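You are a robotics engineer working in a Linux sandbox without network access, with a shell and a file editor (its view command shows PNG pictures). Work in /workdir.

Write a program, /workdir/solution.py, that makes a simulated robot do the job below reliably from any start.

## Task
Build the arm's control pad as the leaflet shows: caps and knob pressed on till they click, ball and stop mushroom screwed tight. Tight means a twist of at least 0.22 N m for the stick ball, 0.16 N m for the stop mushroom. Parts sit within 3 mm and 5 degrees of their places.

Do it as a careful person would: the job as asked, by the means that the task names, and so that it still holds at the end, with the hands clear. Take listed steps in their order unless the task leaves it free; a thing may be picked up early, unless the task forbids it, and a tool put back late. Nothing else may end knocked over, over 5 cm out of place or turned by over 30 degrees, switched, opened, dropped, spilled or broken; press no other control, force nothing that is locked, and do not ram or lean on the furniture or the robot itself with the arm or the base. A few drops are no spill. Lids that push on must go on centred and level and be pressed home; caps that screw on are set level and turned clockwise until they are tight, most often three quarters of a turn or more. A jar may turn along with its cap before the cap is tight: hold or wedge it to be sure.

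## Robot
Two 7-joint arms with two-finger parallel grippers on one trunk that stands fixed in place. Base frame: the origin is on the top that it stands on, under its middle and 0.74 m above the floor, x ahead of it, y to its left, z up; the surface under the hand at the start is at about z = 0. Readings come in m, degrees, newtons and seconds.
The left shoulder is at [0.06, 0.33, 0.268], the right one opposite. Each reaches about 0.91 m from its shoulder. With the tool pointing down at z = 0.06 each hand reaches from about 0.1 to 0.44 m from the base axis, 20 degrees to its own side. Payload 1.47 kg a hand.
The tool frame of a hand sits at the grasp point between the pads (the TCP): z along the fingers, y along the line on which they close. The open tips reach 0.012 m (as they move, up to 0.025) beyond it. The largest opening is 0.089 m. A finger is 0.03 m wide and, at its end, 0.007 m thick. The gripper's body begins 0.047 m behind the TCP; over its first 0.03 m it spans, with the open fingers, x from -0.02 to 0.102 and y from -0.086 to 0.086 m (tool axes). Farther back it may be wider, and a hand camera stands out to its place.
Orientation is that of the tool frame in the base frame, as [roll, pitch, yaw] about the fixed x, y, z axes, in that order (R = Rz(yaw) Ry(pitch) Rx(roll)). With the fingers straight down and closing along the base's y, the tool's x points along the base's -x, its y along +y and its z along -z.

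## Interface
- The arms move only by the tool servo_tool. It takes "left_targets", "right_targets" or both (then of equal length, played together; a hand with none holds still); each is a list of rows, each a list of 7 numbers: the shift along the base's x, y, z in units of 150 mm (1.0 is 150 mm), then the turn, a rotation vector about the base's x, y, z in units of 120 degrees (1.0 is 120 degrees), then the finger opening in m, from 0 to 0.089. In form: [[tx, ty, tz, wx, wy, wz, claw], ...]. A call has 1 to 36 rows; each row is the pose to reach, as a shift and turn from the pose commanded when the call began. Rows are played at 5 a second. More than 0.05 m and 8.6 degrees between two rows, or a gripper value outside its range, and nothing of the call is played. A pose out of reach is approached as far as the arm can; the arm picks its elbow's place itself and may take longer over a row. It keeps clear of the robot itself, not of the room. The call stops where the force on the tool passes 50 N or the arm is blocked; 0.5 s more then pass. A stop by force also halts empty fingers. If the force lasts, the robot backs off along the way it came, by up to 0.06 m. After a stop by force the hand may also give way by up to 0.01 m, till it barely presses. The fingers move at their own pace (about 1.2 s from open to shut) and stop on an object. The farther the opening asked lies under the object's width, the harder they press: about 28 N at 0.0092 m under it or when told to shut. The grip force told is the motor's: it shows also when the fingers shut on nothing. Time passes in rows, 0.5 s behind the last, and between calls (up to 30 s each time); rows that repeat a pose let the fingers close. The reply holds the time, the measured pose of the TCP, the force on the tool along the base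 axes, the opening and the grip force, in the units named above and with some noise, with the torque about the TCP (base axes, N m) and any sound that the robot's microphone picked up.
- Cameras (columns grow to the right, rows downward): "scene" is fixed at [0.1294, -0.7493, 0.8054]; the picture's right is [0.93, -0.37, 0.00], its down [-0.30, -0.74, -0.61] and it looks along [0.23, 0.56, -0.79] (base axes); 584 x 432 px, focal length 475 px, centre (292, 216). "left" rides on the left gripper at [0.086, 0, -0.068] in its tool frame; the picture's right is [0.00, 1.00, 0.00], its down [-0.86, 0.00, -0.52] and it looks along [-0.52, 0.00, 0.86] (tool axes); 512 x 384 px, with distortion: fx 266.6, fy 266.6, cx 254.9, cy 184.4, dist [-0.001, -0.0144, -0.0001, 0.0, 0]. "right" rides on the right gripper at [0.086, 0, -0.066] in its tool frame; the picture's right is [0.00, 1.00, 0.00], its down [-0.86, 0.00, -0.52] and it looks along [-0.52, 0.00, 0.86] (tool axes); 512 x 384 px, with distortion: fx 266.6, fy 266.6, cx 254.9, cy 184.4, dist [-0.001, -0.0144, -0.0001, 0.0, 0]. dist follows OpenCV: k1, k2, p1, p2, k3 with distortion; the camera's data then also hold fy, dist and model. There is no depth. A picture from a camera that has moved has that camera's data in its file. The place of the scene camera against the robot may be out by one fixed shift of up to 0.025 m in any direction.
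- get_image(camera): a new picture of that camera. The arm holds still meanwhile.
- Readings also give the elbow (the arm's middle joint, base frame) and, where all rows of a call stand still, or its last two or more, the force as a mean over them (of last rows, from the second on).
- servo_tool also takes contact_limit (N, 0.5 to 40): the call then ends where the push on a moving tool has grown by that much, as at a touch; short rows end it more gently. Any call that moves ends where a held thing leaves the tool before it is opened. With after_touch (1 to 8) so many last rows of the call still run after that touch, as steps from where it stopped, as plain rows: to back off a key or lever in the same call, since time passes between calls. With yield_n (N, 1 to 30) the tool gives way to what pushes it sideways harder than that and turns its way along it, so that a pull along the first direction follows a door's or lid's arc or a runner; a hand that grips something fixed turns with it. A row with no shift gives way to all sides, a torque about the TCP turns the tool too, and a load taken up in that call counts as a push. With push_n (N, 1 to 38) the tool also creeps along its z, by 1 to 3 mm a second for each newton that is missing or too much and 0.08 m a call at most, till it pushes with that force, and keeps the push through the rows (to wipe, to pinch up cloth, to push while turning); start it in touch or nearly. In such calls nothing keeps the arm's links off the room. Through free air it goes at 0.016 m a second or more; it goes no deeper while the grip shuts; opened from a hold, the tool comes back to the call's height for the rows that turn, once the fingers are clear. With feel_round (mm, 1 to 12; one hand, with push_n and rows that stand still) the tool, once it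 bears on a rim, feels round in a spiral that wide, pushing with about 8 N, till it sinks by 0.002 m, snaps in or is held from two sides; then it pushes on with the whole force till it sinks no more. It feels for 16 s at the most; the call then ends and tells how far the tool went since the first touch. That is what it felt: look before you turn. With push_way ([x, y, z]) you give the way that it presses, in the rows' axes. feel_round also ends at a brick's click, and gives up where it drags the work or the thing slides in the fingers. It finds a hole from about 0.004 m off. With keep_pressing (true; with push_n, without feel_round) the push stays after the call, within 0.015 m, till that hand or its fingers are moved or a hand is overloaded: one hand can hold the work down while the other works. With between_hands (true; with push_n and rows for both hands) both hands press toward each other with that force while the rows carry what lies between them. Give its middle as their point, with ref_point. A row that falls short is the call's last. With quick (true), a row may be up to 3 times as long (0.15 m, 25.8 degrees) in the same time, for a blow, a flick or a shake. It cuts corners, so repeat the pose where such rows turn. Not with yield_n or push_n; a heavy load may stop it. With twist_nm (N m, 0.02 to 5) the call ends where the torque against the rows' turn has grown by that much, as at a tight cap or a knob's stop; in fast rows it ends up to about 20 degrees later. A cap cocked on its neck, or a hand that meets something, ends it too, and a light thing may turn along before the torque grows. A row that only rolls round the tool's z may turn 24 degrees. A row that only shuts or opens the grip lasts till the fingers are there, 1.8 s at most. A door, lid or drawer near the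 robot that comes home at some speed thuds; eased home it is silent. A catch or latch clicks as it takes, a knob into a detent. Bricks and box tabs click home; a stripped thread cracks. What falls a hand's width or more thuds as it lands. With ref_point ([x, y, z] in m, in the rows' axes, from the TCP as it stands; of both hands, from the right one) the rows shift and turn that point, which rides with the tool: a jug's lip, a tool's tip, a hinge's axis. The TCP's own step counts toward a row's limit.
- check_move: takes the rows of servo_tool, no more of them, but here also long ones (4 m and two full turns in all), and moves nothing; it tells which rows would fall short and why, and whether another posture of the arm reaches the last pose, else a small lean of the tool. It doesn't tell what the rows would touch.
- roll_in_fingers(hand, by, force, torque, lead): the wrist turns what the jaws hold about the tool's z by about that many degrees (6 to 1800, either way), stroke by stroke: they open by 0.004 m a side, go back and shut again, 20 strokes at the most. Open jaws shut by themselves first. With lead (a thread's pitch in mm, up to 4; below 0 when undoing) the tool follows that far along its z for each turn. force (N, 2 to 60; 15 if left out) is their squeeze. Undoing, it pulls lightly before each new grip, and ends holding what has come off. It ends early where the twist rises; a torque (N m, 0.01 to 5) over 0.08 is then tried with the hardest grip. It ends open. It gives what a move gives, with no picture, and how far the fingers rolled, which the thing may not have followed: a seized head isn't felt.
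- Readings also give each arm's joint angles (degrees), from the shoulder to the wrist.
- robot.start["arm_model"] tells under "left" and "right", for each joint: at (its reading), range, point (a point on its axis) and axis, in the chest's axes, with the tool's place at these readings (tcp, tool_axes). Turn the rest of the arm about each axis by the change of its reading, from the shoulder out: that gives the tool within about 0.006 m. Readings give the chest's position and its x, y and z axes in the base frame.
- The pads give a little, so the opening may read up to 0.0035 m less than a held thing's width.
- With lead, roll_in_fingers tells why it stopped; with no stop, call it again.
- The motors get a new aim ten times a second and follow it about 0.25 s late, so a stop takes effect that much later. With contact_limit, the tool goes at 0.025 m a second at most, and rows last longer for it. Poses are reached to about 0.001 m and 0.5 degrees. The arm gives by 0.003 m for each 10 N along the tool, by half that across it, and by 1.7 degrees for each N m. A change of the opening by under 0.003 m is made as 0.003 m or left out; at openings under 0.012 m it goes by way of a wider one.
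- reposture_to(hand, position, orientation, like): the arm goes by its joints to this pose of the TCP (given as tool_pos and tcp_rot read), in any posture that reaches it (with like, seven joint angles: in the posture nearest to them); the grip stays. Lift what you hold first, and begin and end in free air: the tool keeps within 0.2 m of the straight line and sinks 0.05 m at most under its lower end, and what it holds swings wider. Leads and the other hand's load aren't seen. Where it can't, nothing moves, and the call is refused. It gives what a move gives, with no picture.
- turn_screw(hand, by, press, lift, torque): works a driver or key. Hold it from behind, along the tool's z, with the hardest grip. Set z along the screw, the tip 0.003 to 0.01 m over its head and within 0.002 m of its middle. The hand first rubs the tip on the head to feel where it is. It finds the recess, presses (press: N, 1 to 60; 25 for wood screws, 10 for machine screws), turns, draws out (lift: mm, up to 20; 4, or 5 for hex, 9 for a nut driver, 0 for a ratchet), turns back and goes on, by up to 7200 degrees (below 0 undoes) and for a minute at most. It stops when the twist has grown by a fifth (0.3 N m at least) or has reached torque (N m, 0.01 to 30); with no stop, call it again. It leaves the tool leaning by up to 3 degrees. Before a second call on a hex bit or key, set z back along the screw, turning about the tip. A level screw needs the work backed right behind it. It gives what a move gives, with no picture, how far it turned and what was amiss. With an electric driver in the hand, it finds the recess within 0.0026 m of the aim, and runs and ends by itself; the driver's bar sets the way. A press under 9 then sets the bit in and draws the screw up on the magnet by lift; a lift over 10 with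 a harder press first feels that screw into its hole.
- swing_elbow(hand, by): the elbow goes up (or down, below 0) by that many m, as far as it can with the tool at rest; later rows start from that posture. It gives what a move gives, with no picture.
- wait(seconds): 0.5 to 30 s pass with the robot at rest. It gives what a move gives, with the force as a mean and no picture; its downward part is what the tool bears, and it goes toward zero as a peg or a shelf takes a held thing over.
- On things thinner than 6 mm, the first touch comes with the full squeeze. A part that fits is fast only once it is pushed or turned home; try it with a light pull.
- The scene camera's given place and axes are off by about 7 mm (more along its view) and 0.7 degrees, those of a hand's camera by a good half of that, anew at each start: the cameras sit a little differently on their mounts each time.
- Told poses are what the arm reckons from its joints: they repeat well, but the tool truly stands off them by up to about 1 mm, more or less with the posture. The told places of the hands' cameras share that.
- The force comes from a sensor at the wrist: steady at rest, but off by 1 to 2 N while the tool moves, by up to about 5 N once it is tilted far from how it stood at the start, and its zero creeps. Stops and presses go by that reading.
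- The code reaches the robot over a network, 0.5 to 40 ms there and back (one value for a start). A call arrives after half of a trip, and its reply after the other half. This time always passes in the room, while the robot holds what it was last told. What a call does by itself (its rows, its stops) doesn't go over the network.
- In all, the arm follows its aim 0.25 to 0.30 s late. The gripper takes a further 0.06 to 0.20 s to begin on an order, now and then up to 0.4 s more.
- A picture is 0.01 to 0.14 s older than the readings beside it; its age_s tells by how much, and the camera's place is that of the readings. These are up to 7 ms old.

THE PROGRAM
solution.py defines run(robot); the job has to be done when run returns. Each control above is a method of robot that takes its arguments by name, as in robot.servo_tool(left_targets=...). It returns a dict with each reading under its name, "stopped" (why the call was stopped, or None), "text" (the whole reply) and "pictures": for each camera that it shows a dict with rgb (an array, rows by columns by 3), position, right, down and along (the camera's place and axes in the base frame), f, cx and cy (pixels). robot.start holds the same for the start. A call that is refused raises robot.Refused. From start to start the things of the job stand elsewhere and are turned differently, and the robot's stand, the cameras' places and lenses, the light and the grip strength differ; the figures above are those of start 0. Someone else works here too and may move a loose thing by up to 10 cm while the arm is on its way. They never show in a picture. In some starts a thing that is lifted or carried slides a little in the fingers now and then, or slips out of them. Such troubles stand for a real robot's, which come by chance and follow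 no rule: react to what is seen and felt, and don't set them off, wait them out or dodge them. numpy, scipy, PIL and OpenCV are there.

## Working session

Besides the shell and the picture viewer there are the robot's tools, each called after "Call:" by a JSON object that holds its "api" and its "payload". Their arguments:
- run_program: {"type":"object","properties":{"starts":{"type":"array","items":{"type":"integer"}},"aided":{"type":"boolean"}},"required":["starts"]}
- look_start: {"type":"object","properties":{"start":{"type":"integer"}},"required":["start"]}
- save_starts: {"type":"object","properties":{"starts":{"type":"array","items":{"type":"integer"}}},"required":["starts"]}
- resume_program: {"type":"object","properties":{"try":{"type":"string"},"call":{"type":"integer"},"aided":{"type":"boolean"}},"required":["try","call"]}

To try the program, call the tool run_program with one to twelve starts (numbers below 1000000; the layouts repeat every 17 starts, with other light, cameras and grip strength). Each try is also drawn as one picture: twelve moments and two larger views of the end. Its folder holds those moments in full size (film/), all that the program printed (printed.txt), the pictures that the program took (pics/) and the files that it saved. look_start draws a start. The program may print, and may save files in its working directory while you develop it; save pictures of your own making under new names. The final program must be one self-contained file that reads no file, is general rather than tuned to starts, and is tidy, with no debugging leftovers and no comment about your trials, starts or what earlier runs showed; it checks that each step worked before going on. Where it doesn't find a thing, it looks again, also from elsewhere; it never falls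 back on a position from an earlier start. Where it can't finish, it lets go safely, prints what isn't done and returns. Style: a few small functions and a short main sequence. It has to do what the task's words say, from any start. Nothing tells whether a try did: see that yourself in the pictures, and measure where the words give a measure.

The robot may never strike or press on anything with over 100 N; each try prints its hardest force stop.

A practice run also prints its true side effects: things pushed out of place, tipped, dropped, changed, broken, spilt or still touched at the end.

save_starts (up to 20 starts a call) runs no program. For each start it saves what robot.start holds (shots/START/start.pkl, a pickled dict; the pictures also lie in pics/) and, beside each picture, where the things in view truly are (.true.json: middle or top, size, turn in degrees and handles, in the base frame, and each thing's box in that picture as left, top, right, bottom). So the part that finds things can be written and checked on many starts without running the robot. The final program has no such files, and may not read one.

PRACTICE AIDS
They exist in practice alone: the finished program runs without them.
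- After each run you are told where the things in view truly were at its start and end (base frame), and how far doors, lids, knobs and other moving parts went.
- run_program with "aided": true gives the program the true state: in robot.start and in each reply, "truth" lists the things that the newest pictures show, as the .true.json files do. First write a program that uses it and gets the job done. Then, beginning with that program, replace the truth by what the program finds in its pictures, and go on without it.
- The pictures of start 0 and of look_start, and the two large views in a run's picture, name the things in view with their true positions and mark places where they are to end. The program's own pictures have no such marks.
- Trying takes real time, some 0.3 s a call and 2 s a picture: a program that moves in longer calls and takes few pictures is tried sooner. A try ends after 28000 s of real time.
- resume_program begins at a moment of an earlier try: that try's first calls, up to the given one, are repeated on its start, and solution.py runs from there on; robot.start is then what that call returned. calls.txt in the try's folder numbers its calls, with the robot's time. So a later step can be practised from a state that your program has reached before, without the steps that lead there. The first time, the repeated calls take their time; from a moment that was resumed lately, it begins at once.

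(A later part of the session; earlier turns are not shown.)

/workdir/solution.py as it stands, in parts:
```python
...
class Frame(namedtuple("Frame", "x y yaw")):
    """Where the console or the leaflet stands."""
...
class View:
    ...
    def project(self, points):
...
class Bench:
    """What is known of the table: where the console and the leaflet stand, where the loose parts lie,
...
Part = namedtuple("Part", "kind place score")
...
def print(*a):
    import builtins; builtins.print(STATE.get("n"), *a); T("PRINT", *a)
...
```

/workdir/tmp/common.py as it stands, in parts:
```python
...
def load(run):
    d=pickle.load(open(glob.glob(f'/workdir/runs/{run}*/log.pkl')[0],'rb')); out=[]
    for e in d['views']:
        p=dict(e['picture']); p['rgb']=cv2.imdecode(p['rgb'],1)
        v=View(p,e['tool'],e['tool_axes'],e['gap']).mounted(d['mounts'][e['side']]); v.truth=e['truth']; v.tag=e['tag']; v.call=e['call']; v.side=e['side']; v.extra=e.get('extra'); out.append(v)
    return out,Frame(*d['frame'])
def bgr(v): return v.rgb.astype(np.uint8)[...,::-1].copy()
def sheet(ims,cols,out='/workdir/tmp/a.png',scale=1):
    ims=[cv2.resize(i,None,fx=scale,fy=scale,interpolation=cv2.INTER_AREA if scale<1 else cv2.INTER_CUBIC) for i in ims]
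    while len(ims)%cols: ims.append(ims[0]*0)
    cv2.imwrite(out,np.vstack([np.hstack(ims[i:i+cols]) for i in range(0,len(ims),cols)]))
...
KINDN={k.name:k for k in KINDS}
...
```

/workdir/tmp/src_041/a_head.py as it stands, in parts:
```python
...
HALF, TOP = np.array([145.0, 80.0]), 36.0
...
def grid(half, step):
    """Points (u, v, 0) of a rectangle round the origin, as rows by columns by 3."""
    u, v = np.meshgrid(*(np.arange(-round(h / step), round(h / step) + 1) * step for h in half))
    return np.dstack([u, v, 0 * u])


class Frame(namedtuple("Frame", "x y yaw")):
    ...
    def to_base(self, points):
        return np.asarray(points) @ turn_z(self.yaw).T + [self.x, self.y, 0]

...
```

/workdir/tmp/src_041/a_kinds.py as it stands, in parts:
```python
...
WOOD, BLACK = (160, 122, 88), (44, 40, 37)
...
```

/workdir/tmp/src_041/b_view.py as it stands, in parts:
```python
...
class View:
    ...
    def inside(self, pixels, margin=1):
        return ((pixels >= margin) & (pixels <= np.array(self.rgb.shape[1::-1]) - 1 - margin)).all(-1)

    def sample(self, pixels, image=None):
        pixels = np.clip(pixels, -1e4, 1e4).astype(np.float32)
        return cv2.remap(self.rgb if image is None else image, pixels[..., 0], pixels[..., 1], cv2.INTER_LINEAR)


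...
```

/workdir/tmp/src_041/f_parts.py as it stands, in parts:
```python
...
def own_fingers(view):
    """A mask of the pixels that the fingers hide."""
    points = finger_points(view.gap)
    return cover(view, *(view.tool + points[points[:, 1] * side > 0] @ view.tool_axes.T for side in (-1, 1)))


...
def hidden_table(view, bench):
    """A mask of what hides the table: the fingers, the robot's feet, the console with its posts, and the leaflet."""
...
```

Call:
{"api": "run_program", "payload": {"starts": [600,601,602,603,604,605,606,607,608,609], "aided": true}}

```text
start 600: the program ran to its end; ended at 794 s after 539 calls; force stops 0; side effects: none; picture: runs/045_start600/film.png
truly, at the start (base frame, m): pad console middle [0.316, 0.163, 0.04], turned -134.0 degrees; button ring middle [0.357, 0.015, 0.006], turned -178.0 degrees; button ring middle [0.173, 0.303, 0.006], turned -51.0 degrees; button ring middle [0.516, 0.464, 0.006], turned 114.0 degrees; button ring middle [0.475, 0.133, 0.006], turned -3.0 degrees; dust disc middle [0.281, 0.397, 0.006], turned 60.0 degrees; stick sleeve middle [0.175, -0.083, 0.011], turned -137.0 degrees; stop collar middle [0.097, 0.166, 0.006], turned 140.0 degrees; button cap middle [0.24, 0.276, 0.01], turned -70.0 degrees; button cap middle [0.185, 0.204, 0.01], turned 62.0 degrees; button cap middle [0.125, 0.032, 0.01], turned 170.0 degrees; button cap middle [0.068, 0.081, 0.01], turned 166.0 degrees; button cap middle [0.531, 0.283, 0.01], turned -61.0 degrees; stop mushroom middle [0.304, -0.053, 0.014], turned -34.0 degrees; speed knob middle [0.525, 0.349, 0.01], turned -79.0 degrees; leaflet middle [0.549, -0.025, 0.133], turned -140.0 degrees
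truly, at the end (base frame, m): pad console middle [0.316, 0.163, 0.04], turned -134.0 degrees; button ring middle [0.296, 0.112, 0.042], turned -125.0 degrees; button ring middle [0.29, 0.188, 0.042], turned 8.0 degrees; button ring middle [0.255, 0.153, 0.042], turned 144.0 degrees; button ring middle [0.221, 0.117, 0.042], turned 95.0 degrees; button ring middle [0.332, 0.148, 0.042], turned 59.0 degrees; dust disc middle [0.343, 0.271, 0.042], turned 59.0 degrees; stick sleeve middle [0.36, 0.24, 0.047], turned -109.0 degrees; stop collar middle [0.378, 0.016, 0.006], turned -67.0 degrees; button cap middle [0.323, 0.236, 0.046], turned -43.0 degrees; button cap middle [0.255, 0.153, 0.057], turned 149.0 degrees; button cap middle [0.22, 0.118, 0.057], turned -153.0 degrees; button cap middle [0.332, 0.148, 0.057], turned 160.0 degrees; button cap middle [0.455, 0.334, 0.01], turned 4.0 degrees; stick ball middle [0.294, 0.053, 0.052], turned -162.0 degrees; stop mushroom middle [0.263, 0.058, 0.066], turned -143.0 degrees
199 white cap hover at [ 4. 19. 57.] tilt 26 ran 4
226 purple cap way v=356 at [-220.  -19.   10.] tilt 0 ran 163
269 green cap way v=313 at [-58. -47.  46.] tilt 0 ran 59
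315 amber cap hover at [ 50. -38.  57.] tilt 0 ran 1
348 blue cap descent at [100. -38.  57.] tilt 0 ran 2
375 knob way v=221 at [-121.   43.   46.] tilt 0 ran 59
418 collar way v=399 at [22. 48. 56.] tilt 44 ran 91
451 mushroom descent at [114.  35.  66.] tilt 0 ran 2
479 dust disc way v=173 at [-96. -54.  42.] tilt 0 ran 33
512 sleeve descent at [-85. -20.  47.] tilt 0 ran 3
539 ball way v=310 at [96. 60. 52.] tilt 133 ran 91
539 {'get_image': [161.0, 245.0], 'reposture_to': [173.0, 480.0], 'servo_tool': [205.0, 445.0]} cpu 112 pictures 160 real 1335 sim 0

start 601: the program ran to its end; ended at 594 s after 406 calls; force stops 0; side effects: none; picture: runs/045_start601/film.png
truly, at the start (base frame, m): pad console middle [0.347, 0.111, 0.04], turned -135.0 degrees; button ring middle [0.145, -0.081, 0.006], turned 152.0 degrees; button ring middle [0.497, 0.444, 0.006], turned 77.0 degrees; button ring middle [0.413, 0.466, 0.006], turned -122.0 degrees; button ring middle [0.464, 0.297, 0.006], turned -25.0 degrees; button ring middle [0.65, 0.243, 0.006], turned -31.0 degrees; dust disc middle [0.532, 0.213, 0.006], turned 39.0 degrees; stick sleeve middle [0.124, 0.105, 0.011], turned -83.0 degrees; stop collar middle [0.192, -0.03, 0.006], turned -43.0 degrees; button cap middle [0.294, 0.234, 0.01], turned 93.0 degrees; button cap middle [0.174, -0.189, 0.01], turned 142.0 degrees; button cap middle [0.209, 0.207, 0.01], turned 52.0 degrees; button cap middle [0.377, -0.042, 0.01], turned 56.0 degrees; button cap middle [0.505, 0.089, 0.01], turned 114.0 degrees; stick ball middle [0.113, 0.022, 0.016], turned 148.0 degrees; stop mushroom middle [0.039, -0.146, 0.014], turned 109.0 degrees
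truly, at the end (base frame, m): pad console middle [0.348, 0.111, 0.04], turned -135.0 degrees; button ring middle [0.252, 0.066, 0.042], turned -55.0 degrees; button ring middle [0.329, 0.06, 0.042], turned 108.0 degrees; button ring middle [0.364, 0.096, 0.042], turned -98.0 degrees; button ring middle [0.322, 0.137, 0.042], turned 26.0 degrees; button ring middle [0.287, 0.101, 0.042], turned 23.0 degrees; dust disc middle [0.441, 0.198, 0.042], turned 5.0 degrees; stick sleeve middle [0.322, 0.165, 0.047], turned -61.0 degrees; stop collar middle [0.293, 0.005, 0.049], turned 114.0 degrees; button cap middle [0.294, 0.234, 0.01], turned 93.0 degrees; button cap middle [0.245, -0.018, 0.01], turned 166.0 degrees; button cap middle [0.209, 0.207, 0.01], turned 52.0 degrees; button cap middle [0.363, 0.096, 0.055], turned 121.0 degrees; button cap middle [0.328, 0.06, 0.055], turned -170.0 degrees; stick ball middle [0.221, 0.085, 0.052], turned 48.0 degrees; stop mushroom middle [0.404, -0.073, 0.014], turned 33.0 degrees
170 Trying again: the purple cap has moved in the fingers.
178 !! sits_on failed ('purple cap', 'SLOW')
211 > ['heard: thud'] at [ 50. -37. 140.]
228 amber cap way v=248 at [166.  16.  10.] tilt 0 ran 78
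264 knob hover not seen
296 collar descent at [114.  34.  49.] tilt 20 ran 3
306 > ['heard: thud'] at [112.  35. 140.]
323 mushroom way v=309 at [ 91. 168.  14.] tilt 178 ran 163
350 dust disc way v=317 at [-127.    4.   42.] tilt 0 ran 50
378 sleeve way v=286 at [-20. -58.  47.] tilt 0 ran 73
406 ball way v=362 at [108. -73.  52.] tilt 0 ran 68
406 {'get_image': [114.0, 174.0], 'reposture_to': [112.0, 339.0], 'servo_tool': [180.0, 383.0]} cpu 79 pictures 113 real 1015 sim 0

start 602: the program ran to its end; ended at 702 s after 464 calls; force stops 0; side effects: none; picture: runs/045_start602/film.png
truly, at the start (base frame, m): pad console middle [0.34, -0.221, 0.04], turned -88.0 degrees; button ring middle [0.552, -0.514, 0.006], turned 4.0 degrees; button ring middle [0.153, 0.077, 0.006], turned 173.0 degrees; button ring middle [0.173, -0.216, 0.006], turned 14.0 degrees; button ring middle [0.276, 0.054, 0.006], turned -101.0 degrees; button ring middle [0.481, -0.062, 0.006], turned -179.0 degrees; dust disc middle [0.287, 0.134, 0.006], turned 52.0 degrees; stick sleeve middle [0.076, -0.494, 0.011], turned -116.0 degrees; stop collar middle [0.206, -0.394, 0.006], turned -59.0 degrees; button cap middle [0.211, -0.153, 0.01], turned 29.0 degrees; button cap middle [0.374, -0.569, 0.01], turned -64.0 degrees; button cap middle [0.497, -0.236, 0.01], turned 138.0 degrees; button cap middle [0.313, -0.571, 0.01], turned 102.0 degrees; button cap middle [0.45, 0.021, 0.01], turned 13.0 degrees; stick ball middle [0.29, -0.432, 0.016], turned 83.0 degrees; stop mushroom middle [0.484, -0.382, 0.014], turned 64.0 degrees
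truly, at the end (base frame, m): pad console middle [0.34, -0.221, 0.04], turned -88.0 degrees; button ring middle [0.552, -0.514, 0.006], turned 4.0 degrees; button ring middle [0.306, -0.323, 0.042], turned -171.0 degrees; button ring middle [0.364, -0.271, 0.042], turned 60.0 degrees; button ring middle [0.304, -0.222, 0.042], turned -70.0 degrees; button ring middle [0.362, -0.22, 0.042], turned -49.0 degrees; dust disc middle [0.302, -0.023, 0.006], turned 34.0 degrees; stick sleeve middle [0.415, -0.461, 0.011], turned -55.0 degrees; stop collar middle [0.379, -0.333, 0.042], turned 57.0 degrees; button cap middle [0.304, -0.222, 0.057], turned -45.0 degrees; button cap middle [0.341, -0.251, 0.051], turned 175.0 degrees; button cap middle [0.409, -0.24, 0.046], turned -81.0 degrees; button cap middle [0.306, -0.5, 0.01], turned 166.0 degrees; button cap middle [0.364, -0.271, 0.057], turned 55.0 degrees; stick ball middle [0.265, -0.535, 0.016], turned -126.0 degrees; stop mushroom middle [0.379, -0.332, 0.066], turned -159.0 degrees
134 ring descent at [101. -39.  42.] tilt 0 ran 2
149 > ['heard: thud'] at [  0.  20. 140.]
166 white cap way v=253 at [278. -44.  10.] tilt 180 ran 96
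196 purple cap hover at [50. 21. 57.] tilt 0 ran 1
228 green cap descent at [ -0. -38.  57.] tilt 0 ran 1
258 amber cap hover at [30. -2. 51.] tilt 143 ran 40
285 blue cap way v=401 at [21. 67. 46.] tilt 180 ran 130
312 knob way v=176 at [-70.  92.  10.] tilt 0 ran 42
359 collar descent at [113.  34.  42.] tilt 0 ran 1
389 mushroom hover at [112.  34.  66.] tilt 0 ran 1
400 > ['heard: thud'] at [-85. -24. 140.]
417 dust disc way v=189 at [-199.  -34.    6.] tilt 0 ran 41
437 trouble sleeve the sleeve is not where it was seen
464 ball way v=194 at [311. -86.  16.] tilt 159 ran 218
464 {'get_image': [147.0, 230.0], 'reposture_to': [151.0, 448.0], 'servo_tool': [166.0, 370.0]} cpu 93 pictures 146 real 1202 sim 0

start 603: the program ran to its end; ended at 526 s after 343 calls; force stops 0; side effects: none; picture: runs/045_start603/film.png
truly, at the start (base frame, m): pad console middle [0.354, -0.201, 0.04], turned -91.0 degrees; button ring middle [0.083, -0.246, 0.006], turned 40.0 degrees; button ring middle [0.315, 0.055, 0.006], turned -5.0 degrees; button ring middle [0.444, 0.158, 0.006], turned -86.0 degrees; button ring middle [0.484, -0.029, 0.006], turned -127.0 degrees; button ring middle [0.478, 0.098, 0.006], turned -84.0 degrees; dust disc middle [0.145, 0.038, 0.006], turned -83.0 degrees; stick sleeve middle [0.52, -0.397, 0.011], turned 91.0 degrees; stop collar middle [0.496, -0.222, 0.006], turned 1.0 degrees; button cap middle [0.101, -0.1, 0.01], turned 124.0 degrees; button cap middle [0.432, -0.598, 0.01], turned -153.0 degrees; button cap middle [0.083, 0.052, 0.01], turned 88.0 degrees; button cap middle [0.223, -0.104, 0.01], turned -3.0 degrees; stick ball middle [0.393, -0.438, 0.016], turned -107.0 degrees; stop mushroom middle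 [0.291, -0.528, 0.014], turned -178.0 degrees; speed knob middle [0.421, 0.024, 0.01], turned 132.0 degrees
truly, at the end (base frame, m): pad console middle [0.354, -0.201, 0.04], turned -91.0 degrees; button ring middle [0.083, -0.246, 0.006], turned 40.0 degrees; button ring middle [0.315, 0.055, 0.006], turned -5.0 degrees; button ring middle [0.444, 0.158, 0.006], turned -86.0 degrees; button ring middle [0.376, -0.176, 0.045], turned -91.0 degrees; button ring middle [0.478, 0.098, 0.006], turned -84.0 degrees; dust disc middle [0.148, -0.056, 0.006], turned -118.0 degrees; stick sleeve middle [0.402, -0.16, 0.044], turned -179.0 degrees; stop collar middle [0.482, -0.271, 0.006], turned -145.0 degrees; button cap middle [0.104, -0.036, 0.01], turned 157.0 degrees; button cap middle [0.317, -0.25, 0.057], turned -32.0 degrees; button cap middle [0.25, -0.21, 0.01], turned 83.0 degrees; button cap middle [0.301, -0.493, 0.015], turned -58.0 degrees; button cap middle [0.223, -0.104, 0.01], turned -3.0 degrees; stick ball middle [0.334, -0.278, 0.052], turned -125.0 degrees; stop mushroom middle [0.291, -0.529, 0.014], turned -178.0 degrees
49 ring way v=350 at [-25.  21.  45.] tilt 12 ran 94
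92 white cap way v=371 at [296. -50.  15.] tilt 90 ran 304
119 green cap way v=287 at [-163. -253.   10.] tilt 180 ran 161
152 amber cap hover at [ 50. -38.  57.] tilt 0 ran 1
195 blue cap way v=239 at [  10. -105.   10.] tilt 180 ran 113
223 knob way v=395 at [-111.   53.   46.] tilt 0 ran 49
250 collar way v=241 at [ 69. 127.   6.] tilt 180 ran 102
257 trouble mushroom the fingers did not get down beside the mushroom
287 dust disc way v=157 at [-143. -208.    6.] tilt 180 ran 166
315 sleeve way v=419 at [-41.  47.  44.] tilt 90 ran 82
343 ball way v=176 at [ 77. -20.  52.] tilt 132 ran 36
343 {'get_image': [118.0, 198.0], 'reposture_to': [126.0, 369.0], 'servo_tool': [99.0, 249.0]} cpu 68 pictures 117 real 919 sim 0

start 604: the program ran to its end; ended at 696 s after 481 calls; force stops 0; side effects: none; picture: runs/045_start604/film.png
truly, at the start (base frame, m): pad console middle [0.36, -0.2, 0.04], turned -90.0 degrees; button ring middle [0.184, -0.288, 0.006], turned -118.0 degrees; button ring middle [0.181, -0.199, 0.006], turned -39.0 degrees; button ring middle [0.209, 0.023, 0.006], turned -147.0 degrees; button ring middle [0.494, -0.261, 0.006], turned 65.0 degrees; button ring middle [0.369, 0.057, 0.006], turned 158.0 degrees; dust disc middle [0.442, 0.009, 0.006], turned 144.0 degrees; stick sleeve middle [0.331, -0.506, 0.011], turned -134.0 degrees; stop collar middle [0.393, -0.422, 0.006], turned 135.0 degrees; button cap middle [0.311, -0.4, 0.01], turned 82.0 degrees; button cap middle [0.277, 0.163, 0.01], turned -23.0 degrees; button cap middle [0.286, -0.469, 0.01], turned -87.0 degrees; button cap middle [0.149, -0.041, 0.01], turned -70.0 degrees; stick ball middle [0.485, -0.184, 0.016], turned 29.0 degrees; stop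 mushroom middle [0.211, -0.448, 0.014], turned -20.0 degrees; speed knob middle [0.243, -0.09, 0.01], turned 167.0 degrees
truly, at the end (base frame, m): pad console middle [0.36, -0.2, 0.04], turned -90.0 degrees; button ring middle [0.318, -0.248, 0.046], turned -96.0 degrees; button ring middle [0.21, 0.025, 0.006], turned -147.0 degrees; button ring middle [0.382, -0.2, 0.042], turned 106.0 degrees; button ring middle [0.324, -0.2, 0.042], turned -164.0 degrees; dust disc middle [0.415, -0.025, 0.006], turned 154.0 degrees; stick sleeve middle [0.303, -0.401, 0.011], turned 132.0 degrees; stop collar middle [0.396, -0.312, 0.042], turned -95.0 degrees; button cap middle [0.183, 0.005, 0.01], turned -99.0 degrees; button cap middle [0.317, -0.248, 0.058], turned -123.0 degrees; button cap middle [0.299, -0.059, 0.046], turned -32.0 degrees; button cap middle [0.336, -0.275, 0.046], turned -84.0 degrees; button cap middle [0.181, -0.14, 0.01], turned 114.0 degrees; stick ball middle [0.294, -0.129, 0.052], turned -74.0 degrees; stop mushroom middle [0.226, -0.499, 0.014], turned -75.0 degrees; speed knob middle [0.413, -0.14, 0.056], turned -105.0 degrees
64 Trying again: the ring is not where it was seen.
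157 ring descent at [ 48. -42.  46.] tilt 13 ran 5
184 white cap way v=244 at [ 75. -26.  46.] tilt 180 ran 89
212 purple cap way v=236 at [ -61. -179.   10.] tilt 180 ran 185
229 trouble green cap something is in the way beside the green cap
258 amber cap hover at [ 48. -45.  58.] tilt 49 ran 8
285 blue cap way v=214 at [-141.  -60.   46.] tilt 0 ran 39
318 knob descent at [-60.  52.  56.] tilt 17 ran 4
350 collar descent at [112.  35.  42.] tilt 0 ran 1
392 mushroom way v=316 at [ 298. -136.   14.] tilt 180 ran 141
404 > ['heard: thud'] at [-85. -23. 140.]
421 dust disc way v=183 at [-175.   56.    6.] tilt 0 ran 22
449 sleeve way v=386 at [200. -58.  11.] tilt 0 ran 143
481 ball descent at [-71. -67.  52.] tilt 159 ran 45
481 {'get_image': [149.0, 222.0], 'reposture_to': [150.0, 421.0], 'servo_tool': [182.0, 371.0]} cpu 92 pictures 148 real 1157 sim 0

start 605: the program ran to its end; ended at 650 s after 453 calls; force stops 0; side effects: pad ball on the floor; picture: runs/045_start605/film.png
truly, at the start (base frame, m): pad console middle [0.354, -0.229, 0.04], turned -93.0 degrees; button ring middle [0.583, -0.489, 0.006], turned 68.0 degrees; button ring middle [0.513, -0.13, 0.006], turned -49.0 degrees; button ring middle [0.474, 0.062, 0.006], turned 144.0 degrees; button ring middle [0.503, -0.325, 0.006], turned -10.0 degrees; button ring middle [0.312, -0.012, 0.006], turned -68.0 degrees; dust disc middle [0.06, -0.091, 0.006], turned -84.0 degrees; stick sleeve middle [0.48, -0.438, 0.011], turned -159.0 degrees; button cap middle [0.225, -0.194, 0.01], turned 97.0 degrees; button cap middle [0.145, -0.283, 0.01], turned 35.0 degrees; button cap middle [0.174, -0.196, 0.01], turned 165.0 degrees; button cap middle [0.169, -0.085, 0.01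], turned 135.0 degrees; stick ball middle [0.407, -0.452, 0.016], turned 74.0 degrees; stop mushroom middle [0.317, -0.445, 0.014], turned 3.0 degrees; speed knob middle [0.556, 0.114, 0.01], turned 133.0 degrees; leaflet middle [0.664, -0.224, 0.133], turned -94.0 degrees
truly, at the end (base frame, m): pad console middle [0.354, -0.229, 0.04], turned -93.0 degrees; button ring middle [0.318, -0.226, 0.042], turned -108.0 degrees; button ring middle [0.376, -0.23, 0.042], turned -6.0 degrees; button ring middle [0.312, -0.326, 0.042], turned -171.0 degrees; button ring middle [0.374, -0.279, 0.042], turned 27.0 degrees; button ring middle [0.315, -0.276, 0.042], turned -32.0 degrees; dust disc middle [0.258, -0.125, 0.006], turned 41.0 degrees; stick sleeve middle [0.422, -0.315, 0.047], turned -140.0 degrees; stop collar middle [0.227, -0.447, 0.006], turned 140.0 degrees; button cap middle [0.225, -0.194, 0.01], turned 97.0 degrees; button cap middle [0.313, -0.273, 0.057], turned 168.0 degrees; button cap middle [0.136, -0.296, 0.01], turned -77.0 degrees; button cap middle [0.376, -0.23, 0.055], turned -169.0 degrees; button cap middle [0.373, -0.28, 0.055], turned 156.0 degrees; stick ball middle [-0.263, 0.096, -0.723], turned -135.0 degrees; stop mushroom middle [0.327, -0.448, 0.014], turned 16.0 degrees
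135 Trying again: the white cap is not where it was seen.
214 amber cap hover at [ 47. -39.  57.] tilt 27 ran 4
259 blue cap way v=291 at [  78. -214.   10.] tilt 0 ran 154
321 knob way v=411 at [-224.  188.   11.] tilt 90 ran 213
347 > ['heard: thud'] at [110.  35. 140.]
364 collar way v=248 at [ 225. -116.    6.] tilt 180 ran 113
367 trouble mushroom the mushroom is not where it was seen
379 > ['heard: thud'] at [-85. -24. 141.]
396 dust disc way v=402 at [ -98. -101.    6.] tilt 0 ran 79
425 sleeve way v=292 at [84. 72. 47.] tilt 0 ran 79
437 > ['heard: thud, thud'] at [-64. -26. 220.]
453 ball way v=321 at [-336. -584. -723.] tilt 108 ran 614
453 {'get_image': [126.0, 198.0], 'reposture_to': [145.0, 393.0], 'servo_tool': [182.0, 379.0]} cpu 93 pictures 125 real 1119 sim 0

start 606: the program ran to its end; ended at 784 s after 511 calls; force stops 0; side effects: none; picture: runs/045_start606/film.png
truly, at the start (base frame, m): pad console middle [0.346, -0.211, 0.04], turned -92.0 degrees; button ring middle [0.495, -0.293, 0.006], turned 97.0 degrees; button ring middle [0.321, -0.016, 0.006], turned -155.0 degrees; button ring middle [0.479, -0.079, 0.006], turned 163.0 degrees; button ring middle [0.194, -0.15, 0.006], turned 78.0 degrees; button ring middle [0.372, 0.082, 0.006], turned -14.0 degrees; dust disc middle [0.314, 0.161, 0.006], turned -114.0 degrees; stop collar middle [0.127, -0.411, 0.006], turned 83.0 degrees; button cap middle [0.177, 0.125, 0.01], turned -83.0 degrees; button cap middle [0.065, -0.249, 0.01], turned 172.0 degrees; button cap middle [0.578, -0.426, 0.01], turned 162.0 degrees; button cap middle [0.223, 0.025, 0.01], turned -176.0 degrees; stick ball middle [0.318, -0.466, 0.016], turned 88.0 degrees; stop mushroom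 middle [0.436, -0.423, 0.014], turned -127.0 degrees; speed knob middle [0.148, -0.094, 0.01], turned 156.0 degrees; leaflet middle [0.651, -0.16, 0.133], turned -84.0 degrees
truly, at the end (base frame, m): pad console middle [0.346, -0.211, 0.04], turned -92.0 degrees; button ring middle [0.308, -0.26, 0.042], turned -150.0 degrees; button ring middle [0.321, -0.016, 0.006], turned -155.0 degrees; button ring middle [0.31, -0.209, 0.042], turned 90.0 degrees; button ring middle [0.194, -0.15, 0.006], turned 78.0 degrees; button ring middle [0.372, 0.082, 0.006], turned -14.0 degrees; dust disc middle [0.327, -0.089, 0.042], turned -121.0 degrees; stick sleeve middle [0.328, -0.125, 0.047], turned 144.0 degrees; stop collar middle [0.349, -0.417, 0.006], turned -93.0 degrees; button cap middle [0.311, -0.21, 0.057], turned -74.0 degrees; button cap middle [0.223, -0.48, 0.01], turned 41.0 degrees; button cap middle [0.065, -0.249, 0.01], turned 172.0 degrees; button cap middle [0.339, -0.229, 0.046], turned -162.0 degrees; button cap middle [0.367, -0.262, 0.057], turned -153.0 degrees; stick ball middle [0.318, -0.466, 0.016], turned 88.0 degrees; stop mushroom middle [0.458, -0.222, 0.017], turned 115.0 degrees
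51 ring hover at [  1. -37.  42.] tilt 0 ran 1
80 ring hover at [ 51. -38.  42.] tilt 0 ran 1
112 white cap descent at [ 14. -14.  51.] tilt 138 ran 38
143 purple cap hover at [51. 21. 57.] tilt 0 ran 1
175 green cap descent at [  1. -36.  57.] tilt 0 ran 1
349 trouble blue cap no blue cap is in sight
379 knob way v=340 at [ -77. -111.   11.] tilt 90 ran 100
421 collar way v=255 at [193.  31.   6.] tilt 180 ran 81
449 mushroom way v=360 at [  8. 111.  17.] tilt 56 ran 129
476 dust disc way v=180 at [-121.  -24.   42.] tilt 0 ran 36
507 sleeve hover at [-85. -22.  47.] tilt 0 ran 1
511 trouble ball something is in the way beside the ball
511 {'get_image': [171.0, 266.0], 'reposture_to': [247.0, 699.0], 'servo_tool': [93.0, 199.0]} cpu 122 pictures 170 real 1337 sim 0

start 607: the program ran to its end; ended at 671 s after 485 calls; force stops 0; side effects: none; picture: runs/045_start607/film.png
truly, at the start (base frame, m): pad console middle [0.325, 0.17, 0.04], turned -135.0 degrees; button ring middle [0.28, 0.307, 0.006], turned 51.0 degrees; button ring middle [0.709, 0.24, 0.006], turned -45.0 degrees; button ring middle [0.422, 0.369, 0.006], turned 47.0 degrees; button ring middle [0.329, 0.38, 0.006], turned -180.0 degrees; dust disc middle [0.567, 0.427, 0.006], turned -133.0 degrees; stick sleeve middle [0.431, 0.096, 0.011], turned 95.0 degrees; stop collar middle [0.157, -0.175, 0.006], turned 171.0 degrees; button cap middle [0.377, 0.018, 0.01], turned 95.0 degrees; button cap middle [0.091, 0.104, 0.01], turned -13.0 degrees; button cap middle [0.482, 0.119, 0.01], turned -35.0 degrees; button cap middle [0.212, 0.362, 0.01], turned -16.0 degrees; button cap middle [0.52, 0.336, 0.01], turned 6.0 degrees; stick ball middle [0.283, -0.055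, 0.016], turned 106.0 degrees; stop mushroom middle [0.167, 0.281, 0.014], turned 153.0 degrees; speed knob middle [0.257, 0.409, 0.01], turned -146.0 degrees
truly, at the end (base frame, m): pad console middle [0.325, 0.17, 0.04], turned -135.0 degrees; button ring middle [0.265, 0.16, 0.042], turned -91.0 degrees; button ring middle [0.341, 0.155, 0.042], turned -18.0 degrees; button ring middle [0.23, 0.125, 0.042], turned -42.0 degrees; button ring middle [0.3, 0.196, 0.042], turned 88.0 degrees; button ring middle [0.306, 0.119, 0.042], turned -145.0 degrees; dust disc middle [0.498, 0.366, 0.006], turned -143.0 degrees; stick sleeve middle [0.37, 0.245, 0.047], turned -20.0 degrees; stop collar middle [0.272, 0.065, 0.042], turned -63.0 degrees; button cap middle [0.3, 0.195, 0.055], turned -86.0 degrees; button cap middle [0.264, 0.16, 0.055], turned 104.0 degrees; button cap middle [0.229, 0.125, 0.055], turned -33.0 degrees; button cap middle [0.341, 0.154, 0.055], turned 18.0 degrees; button cap middle [0.305, 0.119, 0.055], turned 51.0 degrees; stick ball middle [0.406, 0.044, 0.018], turned 83.0 degrees; stop mushroom middle [0.155, 0.321, 0.017], turned -28.0 degrees
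419 mushroom way v=415 at [  13. -229.   17.] tilt 56 ran 168
430 > ['heard: thud'] at [-85. -23. 140.]
447 dust disc way v=256 at [-261.  -17.    6.] tilt 0 ran 42
476 sleeve hover at [-85. -23.  47.] tilt 0 ran 0
485 > ['heard: thud'] at [ 13.  74. 114.]
485 trouble ball the ball is no longer in the fingers
485 {'get_image': [108.0, 160.0], 'reposture_to': [123.0, 349.0], 'servo_tool': [254.0, 551.0]} cpu 103 pictures 107 real 1227 sim 671

start 608: the program ran to its end; ended at 719 s after 515 calls; force stops 0; side effects: none; picture: runs/045_start608/film.png
truly, at the start (base frame, m): pad console middle [0.309, 0.176, 0.04], turned -136.0 degrees; button ring middle [0.237, -0.109, 0.006], turned 80.0 degrees; button ring middle [0.221, 0.38, 0.006], turned 123.0 degrees; button ring middle [0.672, 0.249, 0.006], turned -154.0 degrees; button ring middle [0.264, 0.329, 0.006], turned -126.0 degrees; button ring middle [0.428, 0.345, 0.006], turned -39.0 degrees; dust disc middle [0.327, 0.396, 0.006], turned -14.0 degrees; stick sleeve middle [0.334, -0.01, 0.011], turned 55.0 degrees; stop collar middle [0.411, 0.028, 0.006], turned 133.0 degrees; button cap middle [0.521, 0.312, 0.01], turned 34.0 degrees; button cap middle [0.289, -0.054, 0.01], turned 29.0 degrees; button cap middle [0.244, 0.443, 0.01], turned -109.0 degrees; button cap middle [0.513, 0.126, 0.01], turned -35.0 degrees; stick ball middle [0.077, 0.17, 0.016], turned -87.0 degrees; speed knob middle [0.526, 0.393, 0.01], turned 125.0 degrees; leaflet middle [0.567, -0.022, 0.133], turned -137.0 degrees
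truly, at the end (base frame, m): pad console middle [0.309, 0.176, 0.04], turned -136.0 degrees; button ring middle [0.247, 0.168, 0.042], turned -167.0 degrees; button ring middle [0.284, 0.202, 0.042], turned 149.0 degrees; button ring middle [0.212, 0.133, 0.042], turned 168.0 degrees; button ring middle [0.324, 0.16, 0.042], turned -81.0 degrees; button ring middle [0.288, 0.125, 0.042], turned -18.0 degrees; dust disc middle [0.332, 0.386, 0.006], turned -1.0 degrees; stick sleeve middle [0.355, 0.25, 0.047], turned -60.0 degrees; stop collar middle [0.253, 0.073, 0.042], turned 67.0 degrees; button cap middle [0.284, 0.202, 0.055], turned 81.0 degrees; button cap middle [0.248, 0.167, 0.055], turned 162.0 degrees; button cap middle [0.212, 0.133, 0.055], turned -96.0 degrees; button cap middle [0.324, 0.16, 0.055], turned -70.0 degrees; button cap middle [0.288, 0.125, 0.055], turned -96.0 degrees; stick ball middle [0.28, 0.161, 0.052], turned 103.0 degrees; stop mushroom middle [0.253, 0.073, 0.066], turned 28.0 degrees
55 Trying again: the ring is not where it was seen.
58 Trying again: the ring is not where it was seen.
201 Trying again: the white cap does not go onto the HOME post.
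210 !! sits_on failed ('white cap', 'HOME')
415 mushroom hover at [112.  34.  66.] tilt 0 ran 1
426 > ['heard: thud'] at [-85. -23. 140.]
443 dust disc way v=243 at [-162. -135.    6.] tilt 0 ran 63
474 sleeve hover at [-84. -23.  47.] tilt 0 ran 2
515 ball way v=238 at [ 32. -12.  52.] tilt 132 ran 72
515 {'get_image': [115.0, 169.0], 'reposture_to': [112.0, 309.0], 'servo_tool': [288.0, 643.0]} cpu 114 pictures 114 real 1295 sim 0

start 609: the program ran to its end; ended at 649 s after 428 calls; force stops 0; side effects: none; picture: runs/045_start609/film.png
truly, at the start (base frame, m): pad console middle [0.336, 0.094, 0.04], turned -135.0 degrees; button ring middle [0.171, -0.175, 0.006], turned -43.0 degrees; button ring middle [0.249, 0.284, 0.006], turned 149.0 degrees; button ring middle [0.448, 0.016, 0.006], turned 142.0 degrees; button ring middle [0.325, -0.108, 0.006], turned 136.0 degrees; button ring middle [0.544, 0.33, 0.006], turned 173.0 degrees; dust disc middle [0.589, 0.226, 0.006], turned -82.0 degrees; stick sleeve middle [0.19, -0.062, 0.011], turned -86.0 degrees; stop collar middle [0.277, -0.225, 0.006], turned 177.0 degrees; button cap middle [0.19, 0.179, 0.01], turned 26.0 degrees; button cap middle [0.12, -0.025, 0.01], turned 168.0 degrees; button cap middle [0.386, -0.022, 0.01], turned -61.0 degrees; button cap middle [0.084, -0.111, 0.01], turned -24.0 degrees; button cap middle [0.349, 0.296, 0.01], turned 46.0 degrees; stick ball middle [0.084, -0.216, 0.016], turned 69.0 degrees; stop mushroom middle [0.013, 0.199, 0.014], turned 61.0 degrees
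truly, at the end (base frame, m): pad console middle [0.336, 0.094, 0.04], turned -135.0 degrees; button ring middle [0.311, 0.119, 0.042], turned 81.0 degrees; button ring middle [0.275, 0.083, 0.042], turned -144.0 degrees; button ring middle [0.352, 0.078, 0.042], turned -84.0 degrees; button ring middle [0.317, 0.043, 0.042], turned -88.0 degrees; button ring middle [0.242, 0.05, 0.045], turned -147.0 degrees; dust disc middle [0.512, 0.257, 0.006], turned -103.0 degrees; button cap middle [0.19, 0.179, 0.01], turned 26.0 degrees; button cap middle [0.12, -0.025, 0.01], turned 168.0 degrees; button cap middle [0.334, -0.104, 0.01], turned -67.0 degrees; button cap middle [0.286, 0.04, 0.046], turned 3.0 degrees; button cap middle [0.353, 0.198, 0.046], turned -91.0 degrees; stick ball middle [0.112, -0.187, 0.016], turned -77.0 degrees; speed knob middle [0.406, 0.209, 0.046], turned 62.0 degrees
133 ring hover at [ 50. -37.  42.] tilt 0 ran 0
170 ring hover at [ 97. -37.  45.] tilt 12 ran 3
197 white cap way v=323 at [76.  5. 46.] tilt 0 ran 78
224 purple cap way v=296 at [-86. -62.  46.] tilt 180 ran 105
229 trouble blue cap the blue cap is not where it was seen
249 knob way v=250 not seen
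281 collar descent at [112.  35.  42.] tilt 0 ran 1
329 mushroom way v=186 at [58. 51. 55.] tilt 145 ran 56
356 dust disc way v=366 at [-240.   10.    6.] tilt 0 ran 158
385 sleeve way v=384 at [113.  -4.  47.] tilt 0 ran 82
424 refused reposture_to it found no way there; nothing moved [ 83.  14.  -0. 115.  -0.  51. -45.] [ 0.12 -0.18  0.14] from [ 83. -34.   2. 147.   1.  67.  -1.]
424 refused reposture_to it found no way there; nothing moved [ 55.  16.  30. 115. -10.  51. -38.] [ 0.12 -0.18  0.14] from [ 83. -34.   2. 147.   1.  67.  -1.]
424 refused reposture_to it found no way there; nothing moved [  83.   17.   -0.  112.   -0.   52. -135.] [ 0.12 -0.19  0.14] from [ 83. -34.   2. 147.   1.  67.  -1.]
424 refused reposture_to it found no way there; nothing moved [  56.   19.   30.  111.  -12.   53. -127.] [ 0.12 -0.19  0.14] from [ 83. -34.   2. 147.   1.  67.  -1.]
424 ball way v=356 at [357.  36.  16.] tilt 0 ran 312
424 {'get_image': [132.0, 213.0], 'reposture_to': [139.0, 412.0], 'servo_tool': [153.0, 344.0]} cpu 95 pictures 131 real 1122 sim 649
```

```bash
cd /workdir && cp tmp/final_041.py solution.py && cat > tmp/drops.py <<'EOF'
exec(open('/workdir/tmp/common.py').read())
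import os
def all_drops(pattern='045_start*'):
    out=[]
    for r in sorted(glob.glob('/workdir/runs/'+pattern)):
        if not os.path.exists(r+'/drops.pkl'): continue
        V,f=load(os.path.basename(r))
        for d in pickle.load(open(r+'/drops.pkl','rb')):
            d['run']=r[-3:]; d['F']=V[slice(*d['far'])]; d['N']=V[slice(*d['near'])]; d['K']=KINDN[d['kind']]
            if not d['F']: continue
            d['B']=Bench(Frame(*d['F'][0].extra['frame'])); d['B'].leaflet=Frame(*d['F'][0].extra['leaflet']); d['c']=np.array(d['truth']['centre'])*1000; d['tilt']=d['truth']['tilt']
            d['B'].parts=[Part(KINDN[n],p,1) for n,p in d['parts']]
            out.append(d)
    return out
def crop(v,c,half=45,size=190):
    s=v.focal[0]/np.linalg.norm(c-v.origin)*half; p=v.project(c)
    M=np.array([[size/2/s,0,size/2-p[0]*size/2/s],[0,size/2/s,size/2-p[1]*size/2/s]])
    return cv2.warpAffine(bgr(v),M,(size,size),flags=cv2.INTER_CUBIC),M
EOF
cat > tmp/t40.py <<'EOF'
exec(open('/workdir/tmp/drops.py').read())
D=all_drops(); print(len(D)); ims=[]
for i in map(int,sys.argv[1].split(',')) if len(sys.argv)>1 else []:
    d=D[i]
    for k in range(4):
        a=crop(d['N'][k],d['c'],35)[0] if k<len(d['N']) else np.zeros((190,190,3),np.uint8)
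        if k==0: cv2.putText(a,f"{i} t{d['tilt']}",(2,16),0,.6,(0,255,255),2)
        ims.append(a)
if ims: sheet(ims,8)
else: print('; '.join(f"{i} {d['kind']} z{d['c'][2]:.0f} t{d['tilt']}" for i,d in enumerate(D)))
EOF
export OMP_NUM_THREADS=1; python3 tmp/t40.py
```

```text
82
0 white cap z57 t26; 1 purple cap z10 t0; 2 green cap z46 t0; 3 amber cap z57 t0; 4 blue cap z57 t0; 5 knob z46 t0; 6 collar z56 t44; 7 mushroom z66 t0; 8 dust disc z42 t0; 9 sleeve z47 t0; 10 ball z52 t133; 11 amber cap z10 t0; 12 collar z49 t20; 13 mushroom z14 t178; 14 dust disc z42 t0; 15 sleeve z47 t0; 16 ball z52 t0; 17 ring z42 t0; 18 white cap z10 t180; 19 purple cap z57 t0; 20 green cap z57 t0; 21 amber cap z51 t143; 22 blue cap z46 t180; 23 knob z10 t0; 24 collar z42 t0; 25 mushroom z66 t0; 26 dust disc z6 t0; 27 ball z16 t159; 28 ring z45 t12; 29 white cap z15 t90; 30 green cap z10 t180; 31 amber cap z57 t0; 32 blue cap z10 t180; 33 knob z46 t0; 34 collar z6 t180; 35 dust disc z6 t180; 36 sleeve z44 t90; 37 ball z52 t132; 38 ring z46 t13; 39 white cap z46 t180; 40 purple cap z10 t180; 41 amber cap z58 t49; 42 blue cap z46 t0; 43 knob z56 t17; 44 collar z42 t0; 45 mushroom z14 t180; 46 dust disc z6 t0; 47 sleeve z11 t0; 48 ball z52 t159; 49 amber cap z57 t27; 50 blue cap z10 t0; 51 knob z11 t90; 52 collar z6 t180; 53 dust disc z6 t0; 54 sleeve z47 t0; 55 ball z-723 t108; 56 ring z42 t0; 57 ring z42 t0; 58 white cap z51 t138; 59 purple cap z57 t0; 60 green cap z57 t0; 61 knob z11 t90; 62 collar z6 t180; 63 mushroom z17 t56; 64 dust disc z42 t0; 65 sleeve z47 t0; 66 mushroom z17 t56; 67 dust disc z6 t0; 68 sleeve z47 t0; 69 mushroom z66 t0; 70 dust disc z6 t0; 71 sleeve z47 t0; 72 ball z52 t132; 73 ring z42 t0; 74 ring z45 t12; 75 white cap z46 t0; 76 purple cap z46 t180; 77 collar z42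 t0; 78 mushroom z55 t145; 79 dust disc z6 t0; 80 sleeve z47 t0; 81 ball z16 t0
```

```bash
cd /workdir && export OMP_NUM_THREADS=1; python3 tmp/t40.py 0,6,10,27,37,48,21,22,28,38,29,39,34,36,51,63
```

```text
82
```

View /workdir/tmp/a.png

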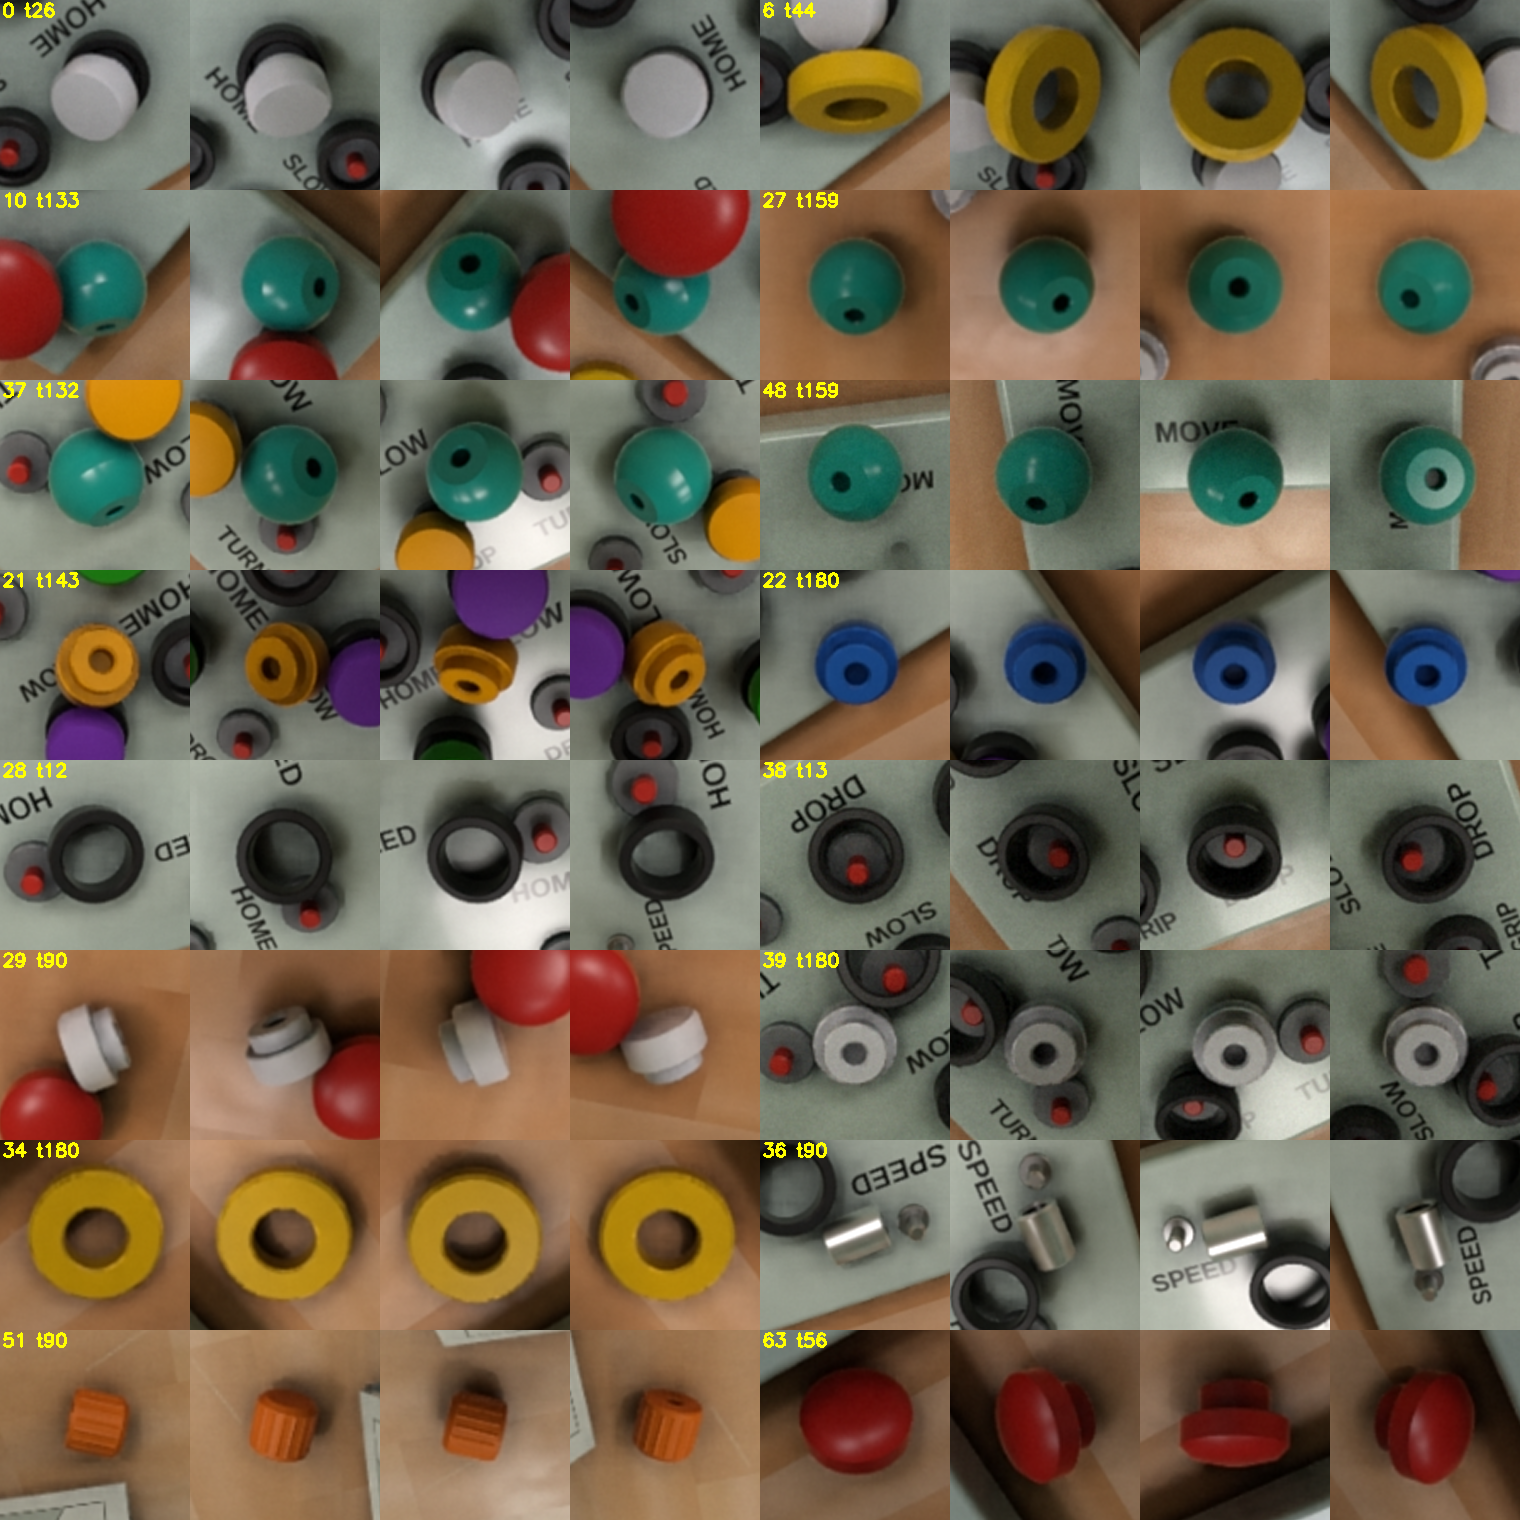

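```bash
cd /workdir && export OMP_NUM_THREADS=1; cat > tmp/t41.py <<'EOF'
exec(open('/workdir/tmp/drops.py').read())
D=all_drops()
for d in D[::6]:
    v=d['N'][0] if d['N'] else d['F'][0]; B=d['B']; table=hidden_table(v,B)<0.5
    wood=np.median(v.rgb[table],0); px=v.project(B.frame.to_base(grid(HALF-8,4.0)+[0,0,TOP])); c=v.sample(px)[v.inside(px)&(v.sample(px,own_fingers(v))<.5)]
    if len(c)>100:
        c=c*WOOD/wood; o=np.argsort(c.sum(1)); print(d['run'],wood,round(table.mean(),2),[c[o[int(q*len(o))-5:int(q*len(o))+5]].mean(0).round().astype(int).tolist() for q in (.25,.5,.75,.95)])
print()
for d in D:
    if d['kind']=='white cap':
      for v in d['N'][:2]:
        table=hidden_table(v,d['B'])<0.5; wood=np.median(v.rgb[table],0)
        c=v.sample(v.project(d['c']+grid((8,8),1.0))).reshape(-1,3)*WOOD/wood; o=np.argsort(c.sum(1))
        print(d['run'],d['tilt'],d['c'][2],[c[o[int(q*len(o))-5:int(q*len(o))+5]].mean(0).round().astype(int).tolist() for q in (.15,.5,.85)])
EOF
python3 tmp/t41.py
```

```text
600 [150. 112.  80.] 0.29 [[104, 113, 108], [139, 152, 144], [150, 163, 155], [164, 178, 171]]
600 [161. 121.  86.] 0.31 [[63, 84, 105], [135, 133, 99], [138, 149, 143], [155, 166, 159]]
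601 [125.  92.  62.] 0.48 [[110, 80, 80], [116, 123, 110], [135, 148, 142], [175, 190, 186]]
602 [151. 108.  71.] 0.48 [[79, 68, 138], [119, 126, 110], [135, 148, 147], [145, 161, 160]]
603 [153. 108.  72.] 0.51 [[72, 80, 78], [111, 130, 125], [118, 137, 134], [135, 153, 149]]
603 [164. 120.  81.] 0.22 [[127, 120, 93], [140, 152, 147], [146, 158, 154], [154, 167, 164]]
604 [155. 114.  75.] 0.53 [[87, 100, 91], [106, 121, 115], [130, 146, 143], [142, 158, 155]]
604 [146. 108.  72.] 0.43 [[76, 91, 73], [115, 111, 80], [118, 132, 125], [132, 146, 141]]
605 [128.  99.  67.] 0.43 [[100, 80, 133], [127, 143, 140], [141, 157, 154], [155, 172, 171]]
606 [122.  89.  61.] 0.34 [[109, 125, 122], [141, 161, 159], [153, 175, 174], [158, 181, 181]]
607 [188. 141.  99.] 0.61 [[73, 51, 37], [81, 88, 75], [97, 107, 97], [124, 130, 123]]
608 [184. 139. 100.] 0.35 [[82, 83, 76], [112, 123, 117], [137, 150, 142], [155, 168, 160]]
609 [144. 111.  78.] 0.39 [[85, 44, 41], [132, 121, 63], [135, 148, 145], [149, 164, 160]]

600 26 57.0 [[162, 165, 167], [168, 171, 174], [184, 185, 190]]
600 26 57.0 [[136, 137, 135], [141, 142, 141], [162, 162, 163]]
602 180 10.0 [[76, 78, 87], [154, 157, 168], [167, 170, 182]]
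602 180 10.0 [[53, 54, 55], [148, 152, 157], [163, 167, 174]]
603 90 15.0 [[120, 124, 133], [159, 166, 178], [174, 180, 193]]
603 90 15.0 [[78, 76, 72], [128, 130, 133], [156, 159, 164]]
604 180 46.0 [[83, 88, 100], [180, 191, 214], [187, 199, 221]]
604 180 46.0 [[36, 37, 40], [133, 140, 148], [144, 152, 162]]
606 138 51.0 [[122, 127, 136], [169, 174, 187], [202, 207, 221]]
606 138 51.0 [[66, 70, 71], [108, 114, 113], [143, 146, 156]]
609 0 46.0 [[165, 168, 176], [167, 170, 179], [171, 174, 183]]
609 0 46.0 [[154, 156, 162], [158, 160, 166], [161, 164, 170]]
```

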